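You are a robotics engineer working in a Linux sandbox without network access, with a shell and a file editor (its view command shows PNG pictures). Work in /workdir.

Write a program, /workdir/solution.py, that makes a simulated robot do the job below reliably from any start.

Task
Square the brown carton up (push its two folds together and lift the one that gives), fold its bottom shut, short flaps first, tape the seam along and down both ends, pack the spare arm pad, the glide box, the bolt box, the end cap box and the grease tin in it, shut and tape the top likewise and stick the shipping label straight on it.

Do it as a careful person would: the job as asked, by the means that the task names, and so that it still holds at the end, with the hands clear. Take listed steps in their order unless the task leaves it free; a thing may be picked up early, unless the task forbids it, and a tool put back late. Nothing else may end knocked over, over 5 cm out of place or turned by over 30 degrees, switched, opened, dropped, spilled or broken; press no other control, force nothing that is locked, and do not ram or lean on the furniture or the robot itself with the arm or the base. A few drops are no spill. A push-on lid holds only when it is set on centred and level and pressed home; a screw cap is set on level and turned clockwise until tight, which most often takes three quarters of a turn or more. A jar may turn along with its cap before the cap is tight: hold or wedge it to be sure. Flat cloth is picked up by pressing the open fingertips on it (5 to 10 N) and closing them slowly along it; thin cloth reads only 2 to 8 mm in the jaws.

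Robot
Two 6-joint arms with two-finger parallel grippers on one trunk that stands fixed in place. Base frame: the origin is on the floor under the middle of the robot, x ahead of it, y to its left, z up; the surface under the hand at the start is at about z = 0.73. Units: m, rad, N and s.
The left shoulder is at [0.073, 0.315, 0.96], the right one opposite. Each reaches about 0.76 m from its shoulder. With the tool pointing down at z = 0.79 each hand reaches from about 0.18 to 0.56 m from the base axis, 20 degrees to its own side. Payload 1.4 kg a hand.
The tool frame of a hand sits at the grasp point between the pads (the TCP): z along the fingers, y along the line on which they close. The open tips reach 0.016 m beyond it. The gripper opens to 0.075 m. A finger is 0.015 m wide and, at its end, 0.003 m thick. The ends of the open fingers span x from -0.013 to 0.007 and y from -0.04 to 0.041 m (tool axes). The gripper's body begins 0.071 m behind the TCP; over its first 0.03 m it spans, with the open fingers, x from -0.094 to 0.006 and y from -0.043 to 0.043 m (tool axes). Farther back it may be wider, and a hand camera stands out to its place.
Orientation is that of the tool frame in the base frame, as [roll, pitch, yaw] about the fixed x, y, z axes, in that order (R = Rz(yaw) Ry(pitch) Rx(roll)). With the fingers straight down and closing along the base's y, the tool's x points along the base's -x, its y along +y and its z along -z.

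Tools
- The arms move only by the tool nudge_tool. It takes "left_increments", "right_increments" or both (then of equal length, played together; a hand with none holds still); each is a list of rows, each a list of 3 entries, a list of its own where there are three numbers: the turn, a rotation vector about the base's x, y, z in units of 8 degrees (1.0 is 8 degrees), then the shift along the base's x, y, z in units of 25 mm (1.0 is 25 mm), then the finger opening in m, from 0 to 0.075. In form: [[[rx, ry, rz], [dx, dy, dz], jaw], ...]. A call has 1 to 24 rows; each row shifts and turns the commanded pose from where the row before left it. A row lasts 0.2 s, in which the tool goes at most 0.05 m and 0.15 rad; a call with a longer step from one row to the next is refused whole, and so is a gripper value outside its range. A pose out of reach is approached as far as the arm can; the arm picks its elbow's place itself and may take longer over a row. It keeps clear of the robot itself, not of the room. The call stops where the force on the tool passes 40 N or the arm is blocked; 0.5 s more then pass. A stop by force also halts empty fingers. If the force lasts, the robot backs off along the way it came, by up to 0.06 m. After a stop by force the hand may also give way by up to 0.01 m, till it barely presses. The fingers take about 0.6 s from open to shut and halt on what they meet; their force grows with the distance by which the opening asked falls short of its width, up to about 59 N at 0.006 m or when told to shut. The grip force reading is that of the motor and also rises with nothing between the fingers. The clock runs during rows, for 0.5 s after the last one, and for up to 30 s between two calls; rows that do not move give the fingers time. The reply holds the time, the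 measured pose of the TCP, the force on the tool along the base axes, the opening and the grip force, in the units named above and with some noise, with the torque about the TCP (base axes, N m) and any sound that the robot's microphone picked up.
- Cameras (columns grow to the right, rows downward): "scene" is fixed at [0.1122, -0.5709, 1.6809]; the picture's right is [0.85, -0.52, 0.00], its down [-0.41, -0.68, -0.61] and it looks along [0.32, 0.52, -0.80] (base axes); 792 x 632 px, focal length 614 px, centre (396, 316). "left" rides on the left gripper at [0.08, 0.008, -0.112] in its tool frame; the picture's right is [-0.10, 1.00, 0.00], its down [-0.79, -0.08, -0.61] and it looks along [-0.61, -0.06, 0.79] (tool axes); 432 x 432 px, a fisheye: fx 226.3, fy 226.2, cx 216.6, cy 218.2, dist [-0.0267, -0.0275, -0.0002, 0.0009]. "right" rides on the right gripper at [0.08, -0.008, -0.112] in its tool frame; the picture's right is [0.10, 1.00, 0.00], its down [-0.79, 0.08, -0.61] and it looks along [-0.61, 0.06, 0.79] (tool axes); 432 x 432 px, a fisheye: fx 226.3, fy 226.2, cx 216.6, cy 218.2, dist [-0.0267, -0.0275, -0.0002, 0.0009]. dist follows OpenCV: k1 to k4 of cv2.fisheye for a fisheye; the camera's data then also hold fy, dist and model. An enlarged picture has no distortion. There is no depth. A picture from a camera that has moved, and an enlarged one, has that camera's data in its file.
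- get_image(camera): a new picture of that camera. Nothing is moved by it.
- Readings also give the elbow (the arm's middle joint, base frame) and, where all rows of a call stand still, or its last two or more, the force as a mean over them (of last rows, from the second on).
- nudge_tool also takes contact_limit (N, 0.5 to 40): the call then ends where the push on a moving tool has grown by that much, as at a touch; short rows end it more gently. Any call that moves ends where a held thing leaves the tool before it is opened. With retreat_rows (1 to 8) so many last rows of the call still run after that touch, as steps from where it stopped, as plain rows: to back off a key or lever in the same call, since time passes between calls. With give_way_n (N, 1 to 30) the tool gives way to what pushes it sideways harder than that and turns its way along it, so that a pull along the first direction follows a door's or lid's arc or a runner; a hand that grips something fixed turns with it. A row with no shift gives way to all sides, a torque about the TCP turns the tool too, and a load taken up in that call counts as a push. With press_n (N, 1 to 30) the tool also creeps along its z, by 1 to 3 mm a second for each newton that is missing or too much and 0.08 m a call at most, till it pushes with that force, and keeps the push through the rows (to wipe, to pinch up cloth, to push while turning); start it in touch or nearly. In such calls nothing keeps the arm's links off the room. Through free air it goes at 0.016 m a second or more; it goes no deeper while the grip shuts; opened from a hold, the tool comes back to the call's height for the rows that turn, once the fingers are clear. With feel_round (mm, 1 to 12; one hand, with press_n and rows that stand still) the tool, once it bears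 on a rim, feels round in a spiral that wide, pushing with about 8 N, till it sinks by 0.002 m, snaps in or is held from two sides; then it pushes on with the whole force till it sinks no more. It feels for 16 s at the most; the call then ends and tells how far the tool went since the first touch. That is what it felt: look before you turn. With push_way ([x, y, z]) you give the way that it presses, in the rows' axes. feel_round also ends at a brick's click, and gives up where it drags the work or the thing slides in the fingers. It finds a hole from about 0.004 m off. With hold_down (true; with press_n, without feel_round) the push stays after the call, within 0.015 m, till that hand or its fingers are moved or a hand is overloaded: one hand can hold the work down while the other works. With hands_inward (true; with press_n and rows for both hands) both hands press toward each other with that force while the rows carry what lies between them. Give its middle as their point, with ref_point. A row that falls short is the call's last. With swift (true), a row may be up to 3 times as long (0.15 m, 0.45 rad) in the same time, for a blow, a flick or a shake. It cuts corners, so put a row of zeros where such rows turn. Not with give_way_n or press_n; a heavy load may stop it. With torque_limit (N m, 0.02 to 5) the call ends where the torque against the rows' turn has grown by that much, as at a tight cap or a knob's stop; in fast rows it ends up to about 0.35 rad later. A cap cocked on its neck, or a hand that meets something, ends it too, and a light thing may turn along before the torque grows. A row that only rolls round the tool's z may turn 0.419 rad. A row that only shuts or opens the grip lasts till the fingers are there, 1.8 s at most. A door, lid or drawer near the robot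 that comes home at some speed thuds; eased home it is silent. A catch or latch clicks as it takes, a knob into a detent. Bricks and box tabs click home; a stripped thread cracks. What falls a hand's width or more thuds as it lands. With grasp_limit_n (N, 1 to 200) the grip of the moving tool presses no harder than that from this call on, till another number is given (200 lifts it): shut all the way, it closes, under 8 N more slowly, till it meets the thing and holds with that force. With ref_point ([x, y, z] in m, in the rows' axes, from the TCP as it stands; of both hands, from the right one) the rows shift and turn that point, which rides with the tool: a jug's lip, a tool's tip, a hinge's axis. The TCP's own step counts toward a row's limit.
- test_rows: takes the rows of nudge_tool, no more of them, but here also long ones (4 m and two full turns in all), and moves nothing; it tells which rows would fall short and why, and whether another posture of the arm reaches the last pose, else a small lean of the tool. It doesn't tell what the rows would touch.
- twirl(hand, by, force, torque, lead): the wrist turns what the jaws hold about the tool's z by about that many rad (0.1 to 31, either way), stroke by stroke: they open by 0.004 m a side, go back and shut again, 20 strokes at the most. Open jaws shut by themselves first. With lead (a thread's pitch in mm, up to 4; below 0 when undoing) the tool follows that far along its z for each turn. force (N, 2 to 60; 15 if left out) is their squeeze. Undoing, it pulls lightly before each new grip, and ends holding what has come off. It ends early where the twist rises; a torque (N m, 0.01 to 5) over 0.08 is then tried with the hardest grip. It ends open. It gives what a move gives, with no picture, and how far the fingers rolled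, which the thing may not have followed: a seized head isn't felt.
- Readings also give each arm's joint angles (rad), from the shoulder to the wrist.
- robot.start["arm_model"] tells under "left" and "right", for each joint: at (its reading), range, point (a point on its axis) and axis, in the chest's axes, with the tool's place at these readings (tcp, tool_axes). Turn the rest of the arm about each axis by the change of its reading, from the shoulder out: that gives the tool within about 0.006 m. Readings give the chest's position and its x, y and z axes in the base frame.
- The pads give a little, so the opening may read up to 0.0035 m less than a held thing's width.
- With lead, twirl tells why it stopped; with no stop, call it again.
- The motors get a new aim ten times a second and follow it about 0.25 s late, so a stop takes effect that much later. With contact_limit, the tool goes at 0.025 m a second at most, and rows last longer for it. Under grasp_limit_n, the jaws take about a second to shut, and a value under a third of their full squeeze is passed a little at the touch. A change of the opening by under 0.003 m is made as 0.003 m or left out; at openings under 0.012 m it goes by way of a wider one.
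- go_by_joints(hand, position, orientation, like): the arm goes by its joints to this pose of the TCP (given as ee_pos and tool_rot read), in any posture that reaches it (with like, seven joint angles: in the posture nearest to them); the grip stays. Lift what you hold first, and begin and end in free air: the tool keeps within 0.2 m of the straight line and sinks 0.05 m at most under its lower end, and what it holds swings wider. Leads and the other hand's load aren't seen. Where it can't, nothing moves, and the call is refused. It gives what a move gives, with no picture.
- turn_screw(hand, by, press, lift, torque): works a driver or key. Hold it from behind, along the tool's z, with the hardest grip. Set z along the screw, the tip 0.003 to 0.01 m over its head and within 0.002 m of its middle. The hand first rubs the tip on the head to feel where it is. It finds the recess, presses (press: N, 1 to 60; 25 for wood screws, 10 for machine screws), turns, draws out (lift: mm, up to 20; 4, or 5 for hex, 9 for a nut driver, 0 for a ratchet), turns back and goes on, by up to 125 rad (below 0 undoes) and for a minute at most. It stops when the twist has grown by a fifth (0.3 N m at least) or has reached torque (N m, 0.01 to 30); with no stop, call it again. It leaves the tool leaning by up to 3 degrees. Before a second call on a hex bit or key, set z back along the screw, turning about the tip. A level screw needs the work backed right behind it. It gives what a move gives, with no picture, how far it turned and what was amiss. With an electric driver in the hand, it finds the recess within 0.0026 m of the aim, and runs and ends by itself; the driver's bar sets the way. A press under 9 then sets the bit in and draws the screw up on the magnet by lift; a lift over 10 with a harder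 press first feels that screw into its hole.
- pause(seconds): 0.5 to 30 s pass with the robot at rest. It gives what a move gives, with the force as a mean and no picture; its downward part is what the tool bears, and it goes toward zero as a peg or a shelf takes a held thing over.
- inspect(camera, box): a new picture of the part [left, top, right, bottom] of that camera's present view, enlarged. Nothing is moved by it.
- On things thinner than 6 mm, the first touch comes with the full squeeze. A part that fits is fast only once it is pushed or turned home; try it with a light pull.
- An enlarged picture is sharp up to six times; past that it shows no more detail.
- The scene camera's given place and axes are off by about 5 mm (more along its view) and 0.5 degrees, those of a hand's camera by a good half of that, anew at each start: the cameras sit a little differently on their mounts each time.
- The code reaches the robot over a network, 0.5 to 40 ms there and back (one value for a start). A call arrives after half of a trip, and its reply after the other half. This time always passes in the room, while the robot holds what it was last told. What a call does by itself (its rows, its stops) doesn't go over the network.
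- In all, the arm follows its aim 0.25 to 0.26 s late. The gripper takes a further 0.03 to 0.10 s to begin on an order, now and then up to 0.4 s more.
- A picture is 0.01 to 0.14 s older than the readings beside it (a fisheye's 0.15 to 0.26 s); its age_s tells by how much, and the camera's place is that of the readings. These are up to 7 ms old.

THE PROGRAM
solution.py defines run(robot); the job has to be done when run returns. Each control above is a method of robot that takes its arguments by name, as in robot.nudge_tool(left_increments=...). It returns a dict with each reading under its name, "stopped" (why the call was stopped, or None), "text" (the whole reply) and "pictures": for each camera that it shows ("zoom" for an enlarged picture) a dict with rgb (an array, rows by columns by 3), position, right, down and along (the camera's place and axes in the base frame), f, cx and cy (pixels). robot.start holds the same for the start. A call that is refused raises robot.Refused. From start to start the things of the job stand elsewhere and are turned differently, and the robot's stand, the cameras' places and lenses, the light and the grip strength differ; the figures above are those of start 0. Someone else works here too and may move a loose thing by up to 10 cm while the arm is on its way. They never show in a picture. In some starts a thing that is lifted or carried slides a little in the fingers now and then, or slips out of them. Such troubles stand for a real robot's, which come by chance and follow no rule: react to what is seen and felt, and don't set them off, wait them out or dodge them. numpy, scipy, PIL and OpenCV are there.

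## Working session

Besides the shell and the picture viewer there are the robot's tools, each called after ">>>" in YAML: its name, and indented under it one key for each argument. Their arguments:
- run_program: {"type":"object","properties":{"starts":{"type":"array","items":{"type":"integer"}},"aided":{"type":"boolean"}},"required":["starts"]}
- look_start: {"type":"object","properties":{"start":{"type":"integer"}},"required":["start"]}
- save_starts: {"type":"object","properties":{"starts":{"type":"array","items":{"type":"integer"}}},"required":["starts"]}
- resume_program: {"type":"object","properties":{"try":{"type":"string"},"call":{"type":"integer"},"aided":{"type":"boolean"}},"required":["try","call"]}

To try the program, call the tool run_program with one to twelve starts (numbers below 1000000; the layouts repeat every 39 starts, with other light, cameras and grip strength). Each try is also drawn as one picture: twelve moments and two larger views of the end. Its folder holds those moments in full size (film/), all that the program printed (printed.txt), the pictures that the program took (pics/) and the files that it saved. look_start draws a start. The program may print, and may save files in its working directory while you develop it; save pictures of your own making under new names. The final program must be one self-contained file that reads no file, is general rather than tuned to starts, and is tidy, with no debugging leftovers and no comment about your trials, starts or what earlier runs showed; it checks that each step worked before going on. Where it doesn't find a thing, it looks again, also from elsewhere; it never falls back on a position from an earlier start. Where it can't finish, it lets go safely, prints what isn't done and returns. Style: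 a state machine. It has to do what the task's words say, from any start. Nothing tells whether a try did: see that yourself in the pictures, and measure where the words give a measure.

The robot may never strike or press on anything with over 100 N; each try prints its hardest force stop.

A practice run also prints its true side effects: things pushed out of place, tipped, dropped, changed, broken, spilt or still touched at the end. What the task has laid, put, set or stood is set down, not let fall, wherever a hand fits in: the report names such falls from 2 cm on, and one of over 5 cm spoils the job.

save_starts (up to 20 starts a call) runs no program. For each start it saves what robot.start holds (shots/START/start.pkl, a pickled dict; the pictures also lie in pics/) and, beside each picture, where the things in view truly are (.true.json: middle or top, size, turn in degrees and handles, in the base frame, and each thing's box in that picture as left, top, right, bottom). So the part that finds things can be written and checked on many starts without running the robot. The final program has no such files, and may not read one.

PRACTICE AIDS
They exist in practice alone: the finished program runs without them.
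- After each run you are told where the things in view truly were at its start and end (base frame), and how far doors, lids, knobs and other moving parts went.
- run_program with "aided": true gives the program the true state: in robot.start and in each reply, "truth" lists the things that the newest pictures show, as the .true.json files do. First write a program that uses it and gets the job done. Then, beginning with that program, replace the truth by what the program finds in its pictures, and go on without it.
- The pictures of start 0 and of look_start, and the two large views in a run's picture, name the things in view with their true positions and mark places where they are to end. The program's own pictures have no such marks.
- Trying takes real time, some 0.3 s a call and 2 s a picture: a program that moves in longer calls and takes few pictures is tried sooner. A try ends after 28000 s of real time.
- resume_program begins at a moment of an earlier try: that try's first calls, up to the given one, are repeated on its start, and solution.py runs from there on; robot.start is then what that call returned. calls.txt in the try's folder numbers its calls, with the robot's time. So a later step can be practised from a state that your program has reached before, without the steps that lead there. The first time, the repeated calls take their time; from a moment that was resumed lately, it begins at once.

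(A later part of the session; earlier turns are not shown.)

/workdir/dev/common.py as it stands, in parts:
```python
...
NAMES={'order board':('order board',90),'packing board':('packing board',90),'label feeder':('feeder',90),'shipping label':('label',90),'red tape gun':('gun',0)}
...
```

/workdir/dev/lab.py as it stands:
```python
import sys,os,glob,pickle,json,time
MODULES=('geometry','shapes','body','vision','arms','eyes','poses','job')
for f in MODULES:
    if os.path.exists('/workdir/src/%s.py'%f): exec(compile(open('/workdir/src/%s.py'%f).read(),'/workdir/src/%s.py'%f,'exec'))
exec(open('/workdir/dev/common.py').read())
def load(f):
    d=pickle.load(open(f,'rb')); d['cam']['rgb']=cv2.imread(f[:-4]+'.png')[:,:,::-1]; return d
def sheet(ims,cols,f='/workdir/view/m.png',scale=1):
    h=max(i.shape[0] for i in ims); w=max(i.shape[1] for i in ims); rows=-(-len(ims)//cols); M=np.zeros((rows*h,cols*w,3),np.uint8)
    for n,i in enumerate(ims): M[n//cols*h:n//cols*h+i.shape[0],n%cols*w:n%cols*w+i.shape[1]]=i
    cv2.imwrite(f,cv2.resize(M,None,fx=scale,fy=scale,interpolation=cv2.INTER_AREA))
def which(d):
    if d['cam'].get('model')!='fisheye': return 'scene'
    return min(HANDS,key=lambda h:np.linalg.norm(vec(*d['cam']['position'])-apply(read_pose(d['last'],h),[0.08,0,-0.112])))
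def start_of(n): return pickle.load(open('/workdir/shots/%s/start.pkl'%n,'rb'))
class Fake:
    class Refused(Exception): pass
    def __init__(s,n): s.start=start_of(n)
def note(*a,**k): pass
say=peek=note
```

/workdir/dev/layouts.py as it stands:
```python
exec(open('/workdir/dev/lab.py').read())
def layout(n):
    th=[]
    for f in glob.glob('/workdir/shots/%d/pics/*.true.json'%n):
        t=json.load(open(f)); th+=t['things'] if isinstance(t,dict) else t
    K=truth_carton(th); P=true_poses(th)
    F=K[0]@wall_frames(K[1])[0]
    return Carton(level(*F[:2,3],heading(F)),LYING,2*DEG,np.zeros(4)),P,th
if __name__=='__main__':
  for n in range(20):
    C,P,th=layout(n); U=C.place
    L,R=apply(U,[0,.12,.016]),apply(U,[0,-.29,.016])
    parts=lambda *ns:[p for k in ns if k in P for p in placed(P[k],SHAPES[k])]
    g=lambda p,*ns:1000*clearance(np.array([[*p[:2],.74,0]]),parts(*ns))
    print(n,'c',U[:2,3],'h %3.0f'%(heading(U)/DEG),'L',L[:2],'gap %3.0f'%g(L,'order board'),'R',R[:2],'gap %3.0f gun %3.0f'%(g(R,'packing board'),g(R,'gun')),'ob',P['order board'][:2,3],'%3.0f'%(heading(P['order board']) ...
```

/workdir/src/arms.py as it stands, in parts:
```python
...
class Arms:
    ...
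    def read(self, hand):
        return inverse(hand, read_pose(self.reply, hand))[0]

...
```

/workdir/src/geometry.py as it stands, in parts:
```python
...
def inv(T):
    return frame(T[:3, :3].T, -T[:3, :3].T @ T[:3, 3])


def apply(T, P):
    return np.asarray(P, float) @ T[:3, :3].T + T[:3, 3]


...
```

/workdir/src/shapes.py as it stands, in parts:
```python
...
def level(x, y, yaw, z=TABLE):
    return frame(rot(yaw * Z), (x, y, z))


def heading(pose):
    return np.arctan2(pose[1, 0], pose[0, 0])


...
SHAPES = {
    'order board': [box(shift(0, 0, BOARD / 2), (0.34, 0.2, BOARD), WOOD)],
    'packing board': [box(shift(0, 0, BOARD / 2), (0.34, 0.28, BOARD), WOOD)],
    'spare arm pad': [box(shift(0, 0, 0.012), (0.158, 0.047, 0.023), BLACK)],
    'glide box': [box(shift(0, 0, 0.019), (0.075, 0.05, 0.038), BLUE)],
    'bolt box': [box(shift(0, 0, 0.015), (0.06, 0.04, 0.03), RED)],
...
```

View /workdir/start0/pics/000_scene.png

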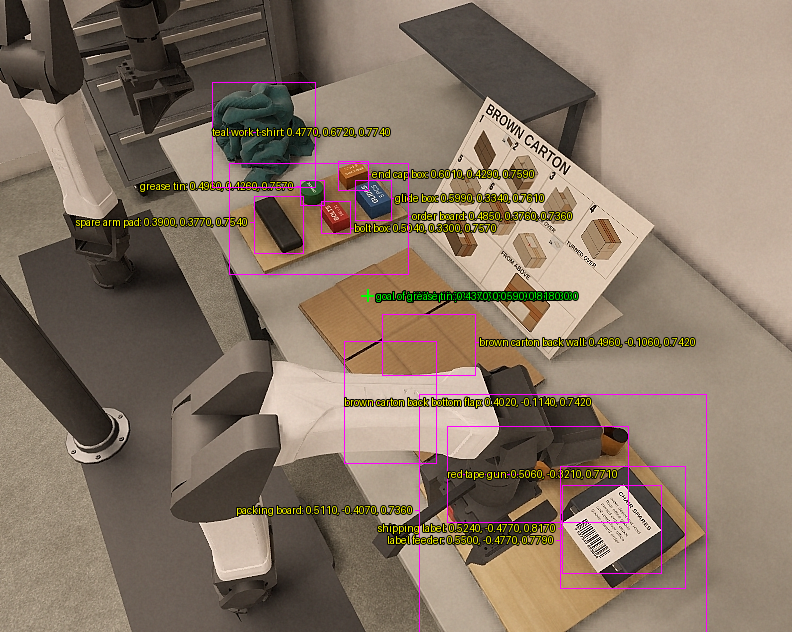

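```bash
cd /workdir; python3 dev/layouts.py; ls runs | tail -8; ls runs/062*start16 | head -30; cat runs/062*start16/log.txt | cut -c1-220
```

```text
0 c [0.482 0.063] h   5 L [0.472 0.182] gap  94 R [ 0.506 -0.226] gap  41 gun  41 ob [0.485 0.376] 179 pb [ 0.511 -0.407]  -1 gun [ 0.506 -0.321]  -1 lab [ 0.524 -0.477]
1 c [0.439 0.037] h -10 L [0.46  0.155] gap 101 R [ 0.387 -0.248] gap  43 gun 106 ob [0.59  0.338]  -9 pb [ 0.516 -0.417]   7 gun [ 0.499 -0.333]   7 lab [ 0.539 -0.485]
2 c [0.418 0.022] h   8 L [0.402 0.141] gap 110 R [ 0.456 -0.265] gap  21 gun  48 ob [0.668 0.291] -176 pb [ 0.514 -0.422]   4 gun [ 0.501 -0.337]   4 lab [ 0.533 -0.491]
3 c [0.49  0.075] h   0 L [0.49  0.195] gap  40 R [ 0.49  -0.215] gap  40 gun  86 ob [0.56  0.335] -180 pb [ 0.571 -0.395]   0 gun [ 0.564 -0.309]   0 lab [ 0.585 -0.465]
4 c [0.451 0.027] h -16 L [0.485 0.142] gap  60 R [ 0.37  -0.251] gap  65 gun 126 ob [0.496 0.302]  -4 pb [ 0.523 -0.444]   5 gun [ 0.509 -0.358]   5 lab [ 0.543 -0.512]
5 c [0.44  0.025] h   0 L [0.44  0.145] gap  73 R [ 0.44  -0.265] gap  40 gun  86 ob [0.615 0.318]   0 pb [ 0.521 -0.445]   0 gun [ 0.514 -0.359]   0 lab [ 0.535 -0.515]
6 c [0.397 0.182] h   4 L [0.388 0.301] gap  48 R [ 0.419 -0.107] gap  18 gun  81 ob [0.506 0.444]  -3 pb [ 0.516 -0.263]   2 gun [ 0.507 -0.177]   2 lab [ 0.533 -0.332]
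7 c [ 0.376 -0.002] h  25 L [0.324 0.107] gap  69 R [ 0.5   -0.264] gap  74 gun  82 ob [0.415 0.27 ]  -4 pb [ 0.409 -0.479]   1 gun [ 0.401 -0.393]   1 lab [ 0.425 -0.549]
8 c [0.475 0.018] h  -3 L [0.482 0.138] gap  39 R [ 0.458 -0.271] gap  12 gun  74 ob [0.548 0.282]   4 pb [ 0.549 -0.44 ]  -9 gun [ 0.556 -0.354]  -9 lab [ 0.552 -0.511]
9 c [0.444 0.139] h   3 L [0.438 0.259] gap  25 R [ 0.461 -0.151] gap  26 gun  88 ob [0.609 0.4  ] -171 pb [ 0.56  -0.321]  -2 gun [ 0.557 -0.234]  -2 lab [ 0.572 -0.391]
10 c [ 0.416 -0.033] h   7 L [0.401 0.086] gap  84 R [ 0.454 -0.32 ] gap  27 gun  58 ob [0.507 0.248] -15 pb [ 0.503 -0.489]  -2 gun [ 0.5   -0.403]  -2 lab [ 0.515 -0.559]
11 c [ 0.432 -0.023] h  17 L [0.397 0.091] gap  55 R [ 0.516 -0.301] gap  40 gun  33 ob [0.47  0.242]  -4 pb [ 0.514 -0.481]   4 gun [ 0.501 -0.396]   4 lab [ 0.533 -0.55 ]
12 c [ 0.377 -0.034] h   4 L [0.368 0.085] gap  63 R [ 0.398 -0.323] gap  12 gun  46 ob [0.429 0.242]  -8 pb [ 0.465 -0.469]   6 gun [ 0.45  -0.384]   6 lab [ 0.487 -0.537]
13 c [ 0.421 -0.042] h   1 L [0.419 0.078] gap 104 R [ 0.425 -0.332] gap   6 gun  69 ob [0.517 0.287]   3 pb [ 0.504 -0.48 ]  -1 gun [ 0.499 -0.394]  -1 lab [ 0.517 -0.55 ]
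14 c [0.472 0.072] h  -9 L [0.491 0.191] gap  64 R [ 0.424 -0.214] gap 113 gun 157 ob [0.503 0.354]  -6 pb [ 0.599 -0.427]  16 gun [ 0.569 -0.346]  16 lab [ 0.632 -0.49 ]
15 c [0.492 0.171] h   4 L [0.483 0.29 ] gap  84 R [ 0.515 -0.118] gap  35 gun  62 ob [0.541 0.469]  -7 pb [ 0.57  -0.292]   1 gun [ 0.562 -0.206]   1 lab [ 0.586 -0.362]
16 c [0.509 0.004] h -13 L [0.537 0.121] gap  70 R [ 0.443 -0.279] gap  75 gun 137 ob [0.633 0.276] 170 pb [ 0.571 -0.49 ]   2 gun [ 0.562 -0.404]   2 lab [ 0.588 -0.559]
17 c [0.442 0.104] h  33 L [0.376 0.204] gap  69 R [ 0.601 -0.139] gap 131 gun 125 ob [0.502 0.378] -178 pb [ 0.509 -0.401]  -7 gun [ 0.513 -0.315]  -7 lab [ 0.515 -0.472]
18 c [0.423 0.003] h  32 L [0.358 0.105] gap  82 R [ 0.578 -0.241] gap 114 gun 123 ob [0.462 0.277] 174 pb [ 0.471 -0.495]   0 gun [ 0.464 -0.409]   0 lab [ 0.485 -0.565]
19 c [0.422 0.183] h   5 L [0.412 0.303] gap  53 R [ 0.448 -0.105] gap  29 gun  91 ob [0.487 0.447] 172 pb [ 0.49  -0.295] -17 gun [ 0.509 -0.211] -17 lab [ 0.483 -0.366]
061_start10
061_start15
061_start2
061_start6
062_start15
062_start16
062_start17
063_start5
calls.txt
film
film.png
log.txt
marks.pkl
n0020_survey.pkl
n0021_carton.pkl
n0025_carton.pkl
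n0034_carton.pkl
pics
printed.txt
solution.py
20 survey met 0.73 gauge  -3.9   2.4   0.0 mm  0.5 deg | spare -0 -1 -2 | glide 1 0 -2 | bolt  1 -1 -7 | end c 1 1 -1 | greas -0 0 0 | label 1 -1 0 | gun 0 -1 0 | packi 1 -0 -0 | feede 0 -1 -0 | order 1 0 -0
20 == centre t=31
21 carton met [0.86] at 0.504 0.004 -13 open 2 flaps -0/0/0/0 err [ 1.2 -2.2 -0.4] 0.0 tilt 0 open 2.0 bot 0/0/0/-0 top ?/?/0/-0
25 carton met [0.75] at 0.504 0.005 -13 open 2 flaps -0/0/0/-0 err [ 1.6 -1.1 -0.1] -0.0 tilt 0 open 2.0 bot 0/0/0/-0 top ?/0/0/-0
28    dragged l dp [ 8 -4 0] F [-0.5 0.5 -3.4] jaw 0.0
28    dragged r dp [-20 1 2] F [ 2.2 -0.4 -4.9] jaw 0.0
30 == squeeze t=52
34 carton met [0.74] at 0.505 0.007 -13 open 2 flaps 0/0/1/-0 err [ 2.5 1.6 -0. ] -0.2 tilt 0 open 2.0 bot 0/0/0/-0 top ?/0/0/-0
38 touch left [ -1.1 129.3 -0.8] right [ 2.2 -298.7 0.8] leans {l:4 r:4}
42 ready right [ 0.8 -298.7 10.3] over 9.42
43 clamp left [ -1.4 129. -1.3] right [ 2.5 -282.7 12.6] span 411.74
45    f4 closer 4.4 T[0.488 -0.069 0.737] a[0.97 -0.23 0.00] b-13 tilt -0 open 2.0 bot 0/0/0/-0 top ?/0/0/-0 F [-1 -4 -5] [1 4 1]
47    f7 closer 6.4 T[0.488 -0.068 0.738] a[0.97 -0.23 0.00] b-13 tilt -0 open 2.0 bot 0/0/0/-0 top ?/0/0/-0 F [-1 -8 -5] [1 7 1]
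49    f7 closer 6.2 T[0.488 -0.068 0.750] a[0.97 -0.23 -0.00] b-13 tilt -4 open 2.0 bot 0/0/0/-0 top ?/0/0/-0 F [-1 -7 -5] [1 7 1]
51    f10 closer 8.8 T[0.489 -0.068 0.751] a[0.97 -0.22 -0.00] b-13 tilt -4 open 2.0 bot 0/0/0/-0 top ?/0/0/-0 F [ -2 -11 -5] [ 2 10 0]
53    f13 closer 12.8 T[0.489 -0.067 0.751] a[0.97 -0.23 0.00] b-13 tilt 0 open 11.7 bot 0/0/0/-0 top ?/0/0/-0 F [ -2 -14 -5] [ 3 12 1]
57    gave closer 20.2 T[0.492 -0.054 0.784] a[0.97 -0.23 -0.00] b-13 tilt -1 open 34.0 bot 0/0/0/-0 top ?/0/0/-0 F [-1 -6 -5] [0 4 2]
59    upright T[0.504 0.006 0.824] a[0.97 -0.24 -0.01] b-14 tilt -2 open 83.8 bot 0/0/0/-0 top ?/0/0/-0 F [ 0 -3 -5] [ 0 2 -1]
61    let down T[0.483 -0.064 0.764] a[0.97 -0.25 -0.00] b-15 tilt 0 open 20.8 bot 0/0/0/-0 top ?/0/0/-0 F [ 0 -1 -5] [0 0 1]
61 == None t=86
```

```bash
cd /workdir; ls -d runs/05* runs/060*; grep -n "rip\|snap" runs/059*/log.txt | head -60; grep -n "rip\|snap" runs/048*/log.txt | head -30; grep -il "heard" runs/059*/* ; grep -i "heard" runs/059*/calls.txt | head -5; tail -5 runs/059*/calls.txt | cut -c1-400
```

```text
runs/050_start5
runs/051_start5
runs/052_start5
runs/053_start5
runs/054_start5
runs/055_start5
runs/056_start0
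runs/057_start5
runs/058_start5
runs/059_start5
runs/060_start5
22:435 grip    r p [ 0.407 -0.492  0.767] dp [ 0 -2  0] dr [-0.2 -0.3 -0.4] F [0 0 5] L [ 1.1  0.8 -3.6] j 0.0218 52
23:     s10_regrip K [ 0.459 -0.038  0.782] a[-0.  0.  1.] b[ 0.77 -0.64  0.  ] open 89 bot:90/90/90/90 top:50/88/44/88
36:   [  -4. -131.   -2.] [ 1.7  6.  -0.1] rip
37:   [  -1. -130.   24.] [1.4 5.8 0.6] snap, rip
38:   [  -0. -130.   44.] [1.1 5.8 0.6] rip
42:   [ -7. -95.  63.] [ 1.7  0.7 -7. ] rip
43:   [ -7. -78.  62.] [ 2.1  0.8 -7.7] rip
44:   [ -9. -58.  63.] [ 3.   0.8 -8.4] rip
45:   [ -9. -37.  63.] [ 3.8  0.7 -9.6] rip
46:   [ -8. -18.  63.] [ 3.7  0.7 -9.5] rip
47:   [-7.  1. 63.] [ 3.6  0.8 -9.4] rip
49:   [-9. 40. 63.] [ 3.1  0.2 -8.7] rip
50:   [-10.  57.  62.] [ 2.2  0.5 -7.2] rip
55:   [ -8. 114.  66.] [ 1.5  0.8 -6.2] snap, rip
60:   [-11. 129.  45.] [ 0.5 -1.8  0.7] rip
62:   [-14. 128.  22.] [ 1.  -5.1 -0.4] rip
64:   [-12. 127.   0.] [ 1.3 -4.4 -0.1] snap, rip
66:   ! 492 nudge_tool {'heard': 'snap'}
62:   [ -4. 128.  57.] [-0.1 -5.5 -0.9] rip
65:   [ -4. 129.  37.] [ 0.1 -5.6 -1.8] rip
69:   [ -6. 129.  13.] [ 0.4 -5.9 -1.9] rip
80:   [ -6. 121.  -9.] [ 2.  -5.2 -3. ] snap
runs/059_start5/hist.pkl
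runs/059_start5/log.txt
runs/059_start5/solution.py
501 823.7 s nudge_tool
502 825.2 s nudge_tool
503 827.0 s nudge_tool
504 831.4 s nudge_tool
505 832.4 s pausegrep: runs/059_start5/film: Is a directory
grep: runs/059_start5/pics: Is a directory
```

```bash
cd /workdir; cat runs/063*/log.txt | cut -c1-260 | tail -30; cat runs/060*/log.txt | cut -c1-250 | tail -30; cat runs/060*/printed.txt | tail -20 | cut -c1-600
```

```text
1 0.46 -0.04 49 25 right hand would fall short: row 8, 9, 10, 11, 12, 13 (row 8: the arm would meet the robot's body; short by 0.005 m and 0.0 rad; no clear posture reaches the last pose from here)
1    model [266, 50, 40, 31, 23, 15, 7, 0, -7, -14, -20, -28, -38]
1 0.46 -0.04 49 32 right hand would fall short: row 11, 12, 13 (row 11: the arm would meet the robot's body; short by 0.004 m and 0.0 rad; no clear posture reaches the last pose from here; it does with the tool turned by [-0.332, 0.384, -0.122] rad about the b
1    model [266, 67, 60, 54, 48, 42, 34, 27, 20, 13, 7, 0, -9]
1 0.44 0 56 25 right hand would fall short: row 8, 9, 10, 11, 12, 13 (row 8: the arm would meet the robot's body; short by 0.006 m and 0.0 rad; no clear posture reaches the last pose from here)
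1    model [259, 35, 26, 18, 11, 5, -3, -13, -23, -33, -36, -44, -44]
1 0.44 0 56 32 right hand would fall short: row 11, 12, 13 (row 11: the arm would meet the robot's body; short by 0.01 m and 0.0 rad; no clear posture reaches the last pose from here)
1    model [259, 52, 44, 36, 28, 21, 16, 11, 1, -8, -18, -23, -26]
1 0.44 0.04 62 25 right hand would fall short: row 8, 9, 10, 11, 12, 13 (row 8: the arm would meet the robot's body; short by 0.008 m and 0.0 rad; no clear posture reaches the last pose from here)
1    model [268, 34, 25, 17, 9, 3, -3, -13, -23, -33, -43, -44, -44]
1 0.44 0.04 62 32 right hand would fall short: row 11, 12, 13 (row 11: the arm would meet the robot's body; short by 0.01 m and 0.0 rad; no clear posture reaches the last pose from here)
1    model [268, 52, 43, 35, 27, 20, 15, 11, 1, -8, -18, -28, -35]
1 0.06 right hand would fall short: row 13, 14, 15, 16, 17, 18 (row 13: the arm would meet the robot's body; short by 0.007 m and 0.0 rad; no clear posture reaches the last pose from here)
1 0.11 right hand would fall short: row 13, 14, 15, 16, 17, 18 (row 13: the arm would meet the robot's body; short by 0.007 m and 0.0 rad; no clear posture reaches the last pose from here)
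1 0.13 right hand would fall short: row 13, 14, 15, 16, 17, 18 (row 13: the arm would meet the robot's body; short by 0.005 m and 0.0 rad; no clear posture reaches the last pose from here; it does with the t
1 0.15 every row is in reach
     s01_leaflet K [ 0.458 -0.037  0.782] a[-0. -0.  1.] b[ 0.77 -0.64  0.  ] open 89 bot:90/90/90/90 top:90/90/90/90
     s02_look K [ 0.458 -0.037  0.782] a[-0. -0.  1.] b[ 0.77 -0.64  0.  ] open 89 bot:90/90/90/90 top:90/90/90/90
511 slid    l p [0.419 0.033 0.796] dp [-46 -12 -12] dr [-0.9  9.1 -5. ] F [ 5  2 -4] L [ 2.1 -4.8  1.3] j 0.0000 17
511 slid    r p [ 0.492 -0.164  0.817] dp [22  0  5] dr [-0.1 -7.8 -1.9] F [-9 -2  2] L [-1.2  3.8  1. ] j 0.0000 40
   unreachable right 3 [-0.054  1.045  0.916  1.545  0.692  0.768]
     s03_slid K [ 0.47  -0.062  0.782] a[-0.  0.  1.] b[0.98 0.19 0.  ] open 89 bot:90/90/90/90 top:90/90/90/90
(array([-0.776,  0.789,  2.2  , -0.947,  0.719,  1.247]), np.float64(0.5889067720954166))
(array([-0.575,  0.734,  2.45 , -1.204,  0.537, -1.789]), np.float64(0.27001926278736454))
   unreachable right 0 [-0.083  1.003  0.8    1.645  0.687  0.658]
     s04_before K [ 0.47  -0.062  0.782] a[-0.  0.  1.] b[0.98 0.19 0.  ] open 89 bot:90/90/90/90 top:90/90/90/90
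     s05_in K [ 0.47  -0.062  0.782] a[0. 0. 1.] b[ 0.98  0.19 -0.  ] open 89 bot:90/90/90/90 top:90/90/90/90
525 pinch   r p [ 0.483 -0.514  0.834] dp [ 2  1 11] dr [-2.5 -1.8  0.5] F [ 0 -1 -2] L [ 1.4 -0.8 -1. ] j 0.0004 35
     s06_pinch K [ 0.47  -0.062  0.782] a[0. 0. 1.] b[ 0.98  0.19 -0.  ] open 89 bot:90/90/90/90 top:90/90/90/90
527 peel    r p [ 0.457 -0.511  0.828] dp [-4  4 -9] dr [0.4 1.6 0.4] F [ 3  0 -7] L [ 1.8 -0.9  1.1] j 0.0004 35
     s07_peel K [ 0.47  -0.062  0.782] a[0. 0. 1.] b[ 0.98  0.19 -0.  ] open 89 bot:90/90/90/90 top:90/90/90/90
529 off     r p [ 0.402 -0.514  0.907] dp [ 1  1 -5] dr [ 0.6  1.1 -0. ] F [ 1  2 -6] L [-2.   0.2  3. ] j 0.0004 35
     s08_off K [ 0.47  -0.062  0.782] a[0. 0. 1.] b[ 0.98  0.19 -0.  ] open 89 bot:90/90/90/90 top:90/90/90/90
     s09_off K [ 0.47  -0.062  0.782] a[0. 0. 1.] b[ 0.98  0.19 -0.  ] open 89 bot:90/90/90/90 top:90/90/90/90
{'name': 'shipping label', 'centre': [0.445, -0.515, 0.871], 'size': [0.076, 0.114, 0.0], 'yaw': -90.0, 'tilt': 37, 'foot_top_z': [0.838, 0.904], 'at': 531}
MARK stick call 532
     s10_look K [ 0.47  -0.062  0.782] a[0. 0. 1.] b[ 0.98  0.19 -0.  ] open 89 bot:90/90/90/90 top:90/90/90/90
     s11_over K [ 0.47  -0.062  0.782] a[-0.  0.  1.] b[0.98 0.19 0.  ] open 89 bot:90/90/90/90 top:90/90/90/90
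     s12_low K [ 0.47  -0.062  0.782] a[-0.  0.  1.] b[0.98 0.19 0.  ] open 89 bot:90/90/90/90 top:90/90/90/90
538 down    r p [ 0.421 -0.114  0.847] dp [-4 -2 -3] dr [-0.3  0.9 -0.7] F [-3 -2  6] L [5.6 1.7 0.2] j 0.0004 35
     s13_down K [ 0.472 -0.062  0.782] a[-0.  0.  1.] b[ 0.98  0.19 -0.  ] open 89 bot:90/90/90/90 top:90/90/90/90
{'name': 'shipping label', 'centre': [0.47, -0.11, 0.842], 'size': [0.076, 0.114, 0.0], 'yaw': -80.0, 'tilt': 0, 'foot_top_z': [0.835, 0.849], 'at': 539}
     s14_open K [ 0.472 -0.062  0.782] a[-0.  0.  1.] b[ 0.98  0.19 -0.  ] open 89 bot:90/90/90/90 top:90/90/90/90
     s15_away K [ 0.471 -0.062  0.782] a[-0.  0.  1.] b[ 0.98  0.19 -0.  ] open 89 bot:90/90/90/90 top:90/90/90/90
{'name': 'shipping label', 'centre': [0.468, -0.11, 0.835], 'size': [0.076, 0.114, 0.0], 'yaw': -80.0, 'tilt': 0, 'foot_top_z': [0.835, 0.836], 'at': 543} [ 0.477 -0.101  0.837]
MARK end call 544
```

```bash
cd /workdir; python3 - <<'E'
import json,glob
seen={}
for f in glob.glob('shots/0/pics/*.true.json'):
    t=json.load(open(f)); t=t['things'] if isinstance(t,dict) else t
    for x in t: seen[x['name']]=x
for k,v in seen.items():
    if 'flap' in k or 'wall' in k: continue
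    print({a:b for a,b in v.items() if a not in('box',)})
E
cat dev/s3.py | head -50
```

```text
{'name': 'spare arm pad', 'centre': [0.39, 0.377, 0.754], 'size': [0.16, 0.05, 0.024], 'yaw': 89.0, 'tilt': 0, 'foot_top_z': [0.742, 0.766]}
{'name': 'brown carton inside', 'top': [0.437, 0.059, 0.818], 'size': [0.228, 0.158], 'yaw': -85.0}
{'name': 'glide box', 'centre': [0.599, 0.334, 0.761], 'size': [0.075, 0.05, 0.038], 'yaw': 89.0, 'tilt': 0, 'foot_top_z': [0.742, 0.78]}
{'name': 'bolt box', 'centre': [0.504, 0.33, 0.757], 'size': [0.06, 0.04, 0.03], 'yaw': 89.0, 'tilt': 0, 'foot_top_z': [0.742, 0.772]}
{'name': 'end cap box', 'centre': [0.601, 0.429, 0.759], 'size': [0.055, 0.04, 0.034], 'yaw': 179.0, 'tilt': 0, 'foot_top_z': [0.742, 0.776]}
{'name': 'grease tin', 'centre': [0.496, 0.426, 0.757], 'size': [0.052, 0.052, 0.03], 'yaw': 89.0, 'tilt': 0, 'foot_top_z': [0.742, 0.772]}
{'name': 'shipping label', 'centre': [0.524, -0.477, 0.817], 'size': [0.076, 0.114, 0.0], 'yaw': -91.0, 'tilt': 0, 'foot_top_z': [0.816, 0.818]}
{'name': 'packing board', 'centre': [0.511, -0.407, 0.736], 'size': [0.28, 0.34, 0.012], 'yaw': -91.0, 'tilt': 0, 'foot_top_z': [0.73, 0.742]}
{'name': 'red tape gun', 'centre': [0.506, -0.321, 0.771], 'size': [0.307, 0.125, 0.058], 'yaw': -1.0, 'tilt': 0, 'foot_top_z': [0.742, 0.8], 'handles': [[0.412, -0.337, 0.771]]}
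{'name': 'label feeder', 'centre': [0.55, -0.477, 0.779], 'size': [0.12, 0.118, 0.075], 'yaw': -91.0, 'tilt': 0, 'foot_top_z': [0.742, 0.817]}
{'name': 'teal work t-shirt', 'centre': [0.477, 0.672, 0.774], 'corners': [[0.413, 0.525, 0.737], [0.562, 0.571, 0.732], [0.541, 0.748, 0.791], [0.387, 0.744, 0.733]], 'top_z': 0.874, 'own_corners': [[0.383, 0.664, 0.734], [0.488, 0.692, 0.732], [0.397, 0.544, 0.742], [0.408, 0.732, 0.731]], 'lies_open': 0.12, 'neck': [0.588, 0.64, 0.734]}
{'name': 'order board', 'centre': [0.485, 0.376, 0.736], 'size': [0.2, 0.34, 0.012], 'yaw': 89.0, 'tilt': 0, 'foot_top_z': [0.73, 0.742]}
exec(open('/workdir/dev/dry.py').read())
j=dry(5); A=j.arms; r=ROLLER_RADIUS
gunb=moved(inv(TAPING_GRIP),GUN_BALLS)
def score(x,y,yaw,h):
    U=level(x,y,yaw*DEG,TABLE+h); out={}
    def pair(tag,L,R,jl=0,gun=False):
        ql,ml=A['left'].angles(L); qr,mr=A['right'].angles(R); bl,br=A['left'].balls(ql,jl),A['right'].balls(qr,0.022*gun)
        if gun: br=np.vstack([br,moved(R,gunb)])
        n=ARM_BALLS+len(PALM); g=min(ball_gap(bl[:n],br),ball_gap(bl,br[:n]))
        if gun: g=ball_gap(bl,br)
        t=min(clearance(b[UPPER_BALLS:],FIXED[:1]) for b in(bl,br)); s=min(ball_gap(b[:UPPER_BALLS],b[ARM_BALLS:]) for b in(bl,br))
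        for k,v in(('L',ml/8),('R',mr/8),('gap',g+0.005),('trunk',t),('self',s)): out[tag+k]=min(out.get(tag+k,9),v)
    E=lambda hd,mk:mk(A[hd].easiest(mk,range(0,60,4)))
    for a in(0,90,150): pair('short',*[E(hd,lambda f:on_short_flap(hd,U,a,f)) for hd in HANDS])
    for a,rr,o in((0,.1,.025),(0,.07,.007),(50,.07,.007),(90,.066,.007)): pair('long',*[E(hd,lambda f:on_long_flap(hd,U,a,rr,f,o)) for hd in HANDS])
    H,jw=on_both_flaps(U,90); G=lambda y,z,a:rolling(U,y,z,a)@TAPING_GRIP
    for k in((-END-r-.025,.01,88),(-END-r,.001,88),(-END-r,.065,88),(-.01,.067,80)): pair('start',H,G(*k),jw,True)
    pair('start',raised(on_both_flaps(U,50)[0],0.03),park('right'),0.07)
    for k in((-.01,.067,80),(.06,.067,55),(.11,.067,36),(END+r,.06,26),(END+r,-.003,25),(END+r,-.003,60),(END+r+.02,-.003,40)): pair('end',brace(U,0.003),G(*k),0,True)
    k=min(out,key=out.get); return out[k],k
for h in(0.137,0.055):
  for y in(-0.06,-0.03,0,0.03,0.06):
    R=[(score(x,y,yaw,h),x,yaw) for x in np.arange(0.36,0.53,0.02) for yaw in range(36,76,4)]; R.sort(reverse=True)
    print(h,y,' | '.join('%.0f %s x%.2f %d'%(s[0]*1000,s[1],x,yaw) for s,x,yaw in R[:5]))
```

```bash
cd /workdir; python3 - <<'E'
exec(open('dev/layouts.py').read().split("if __name__")[0])
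for n in range(20):
    C,P,th=layout(n); T={t['name']:t for t in th}
    o=[k for k in T if not k.startswith('brown') and k not in SHAPES and k not in NAMES]
    B=P['order board']; B=level(*B[:2,3],(heading(B)+np.pi/2)%np.pi-np.pi/2)
    print(n,[(k,apply(inv(B),T[k]['centre'])[:2].round(2).tolist(),T[k].get('size'),T[k].get('yaw')) for k in o])
E
ls runs/060*/ runs/060*/pics | head -40
```

```text
0 [('teal work t-shirt', [-0.01, 0.3], None, None)]
1 [('teal work t-shirt', [-0.16, 0.26], None, None)]
2 [('teal work t-shirt', [-0.17, 0.34], None, None)]
3 [('teal work t-shirt', [-0.03, 0.34], None, None)]
4 []
5 []
6 []
7 []
8 []
9 [('teal work t-shirt', [-0.03, 0.33], None, None)]
10 []
11 []
12 []
13 [('teal work t-shirt', [-0.02, 0.29], None, None)]
14 [('teal work t-shirt', [-0.06, 0.31], None, None)]
15 []
16 [('teal work t-shirt', [-0.16, 0.27], None, None)]
17 [('teal work t-shirt', [-0.01, 0.3], None, None)]
18 [('teal work t-shirt', [-0.07, 0.29], None, None)]
19 [('teal work t-shirt', [-0.06, 0.32], None, None)]
runs/060_start5/:
calls.txt
film
film.png
hist.pkl
log.txt
marks.pkl
pics
printed.txt
s01_leaflet.pkl
s01_leaflet.png
s02_look.pkl
s02_look.png
s03_slid.pkl
s03_slid.png
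s04_before.pkl
s04_before.png
s05_in.pkl
s05_in.png
s06_pinch.pkl
s06_pinch.png
s07_peel.pkl
s07_peel.png
s08_off.pkl
s08_off.png
s09_off.pkl
s09_off.png
s10_look.pkl
s10_look.png
s11_over.pkl
s11_over.png
s12_low.pkl
s12_low.png
s13_down.pkl
s13_down.png
s14_open.pkl
s14_open.png
s15_away.pkl
s15_away.png
solution.py
```

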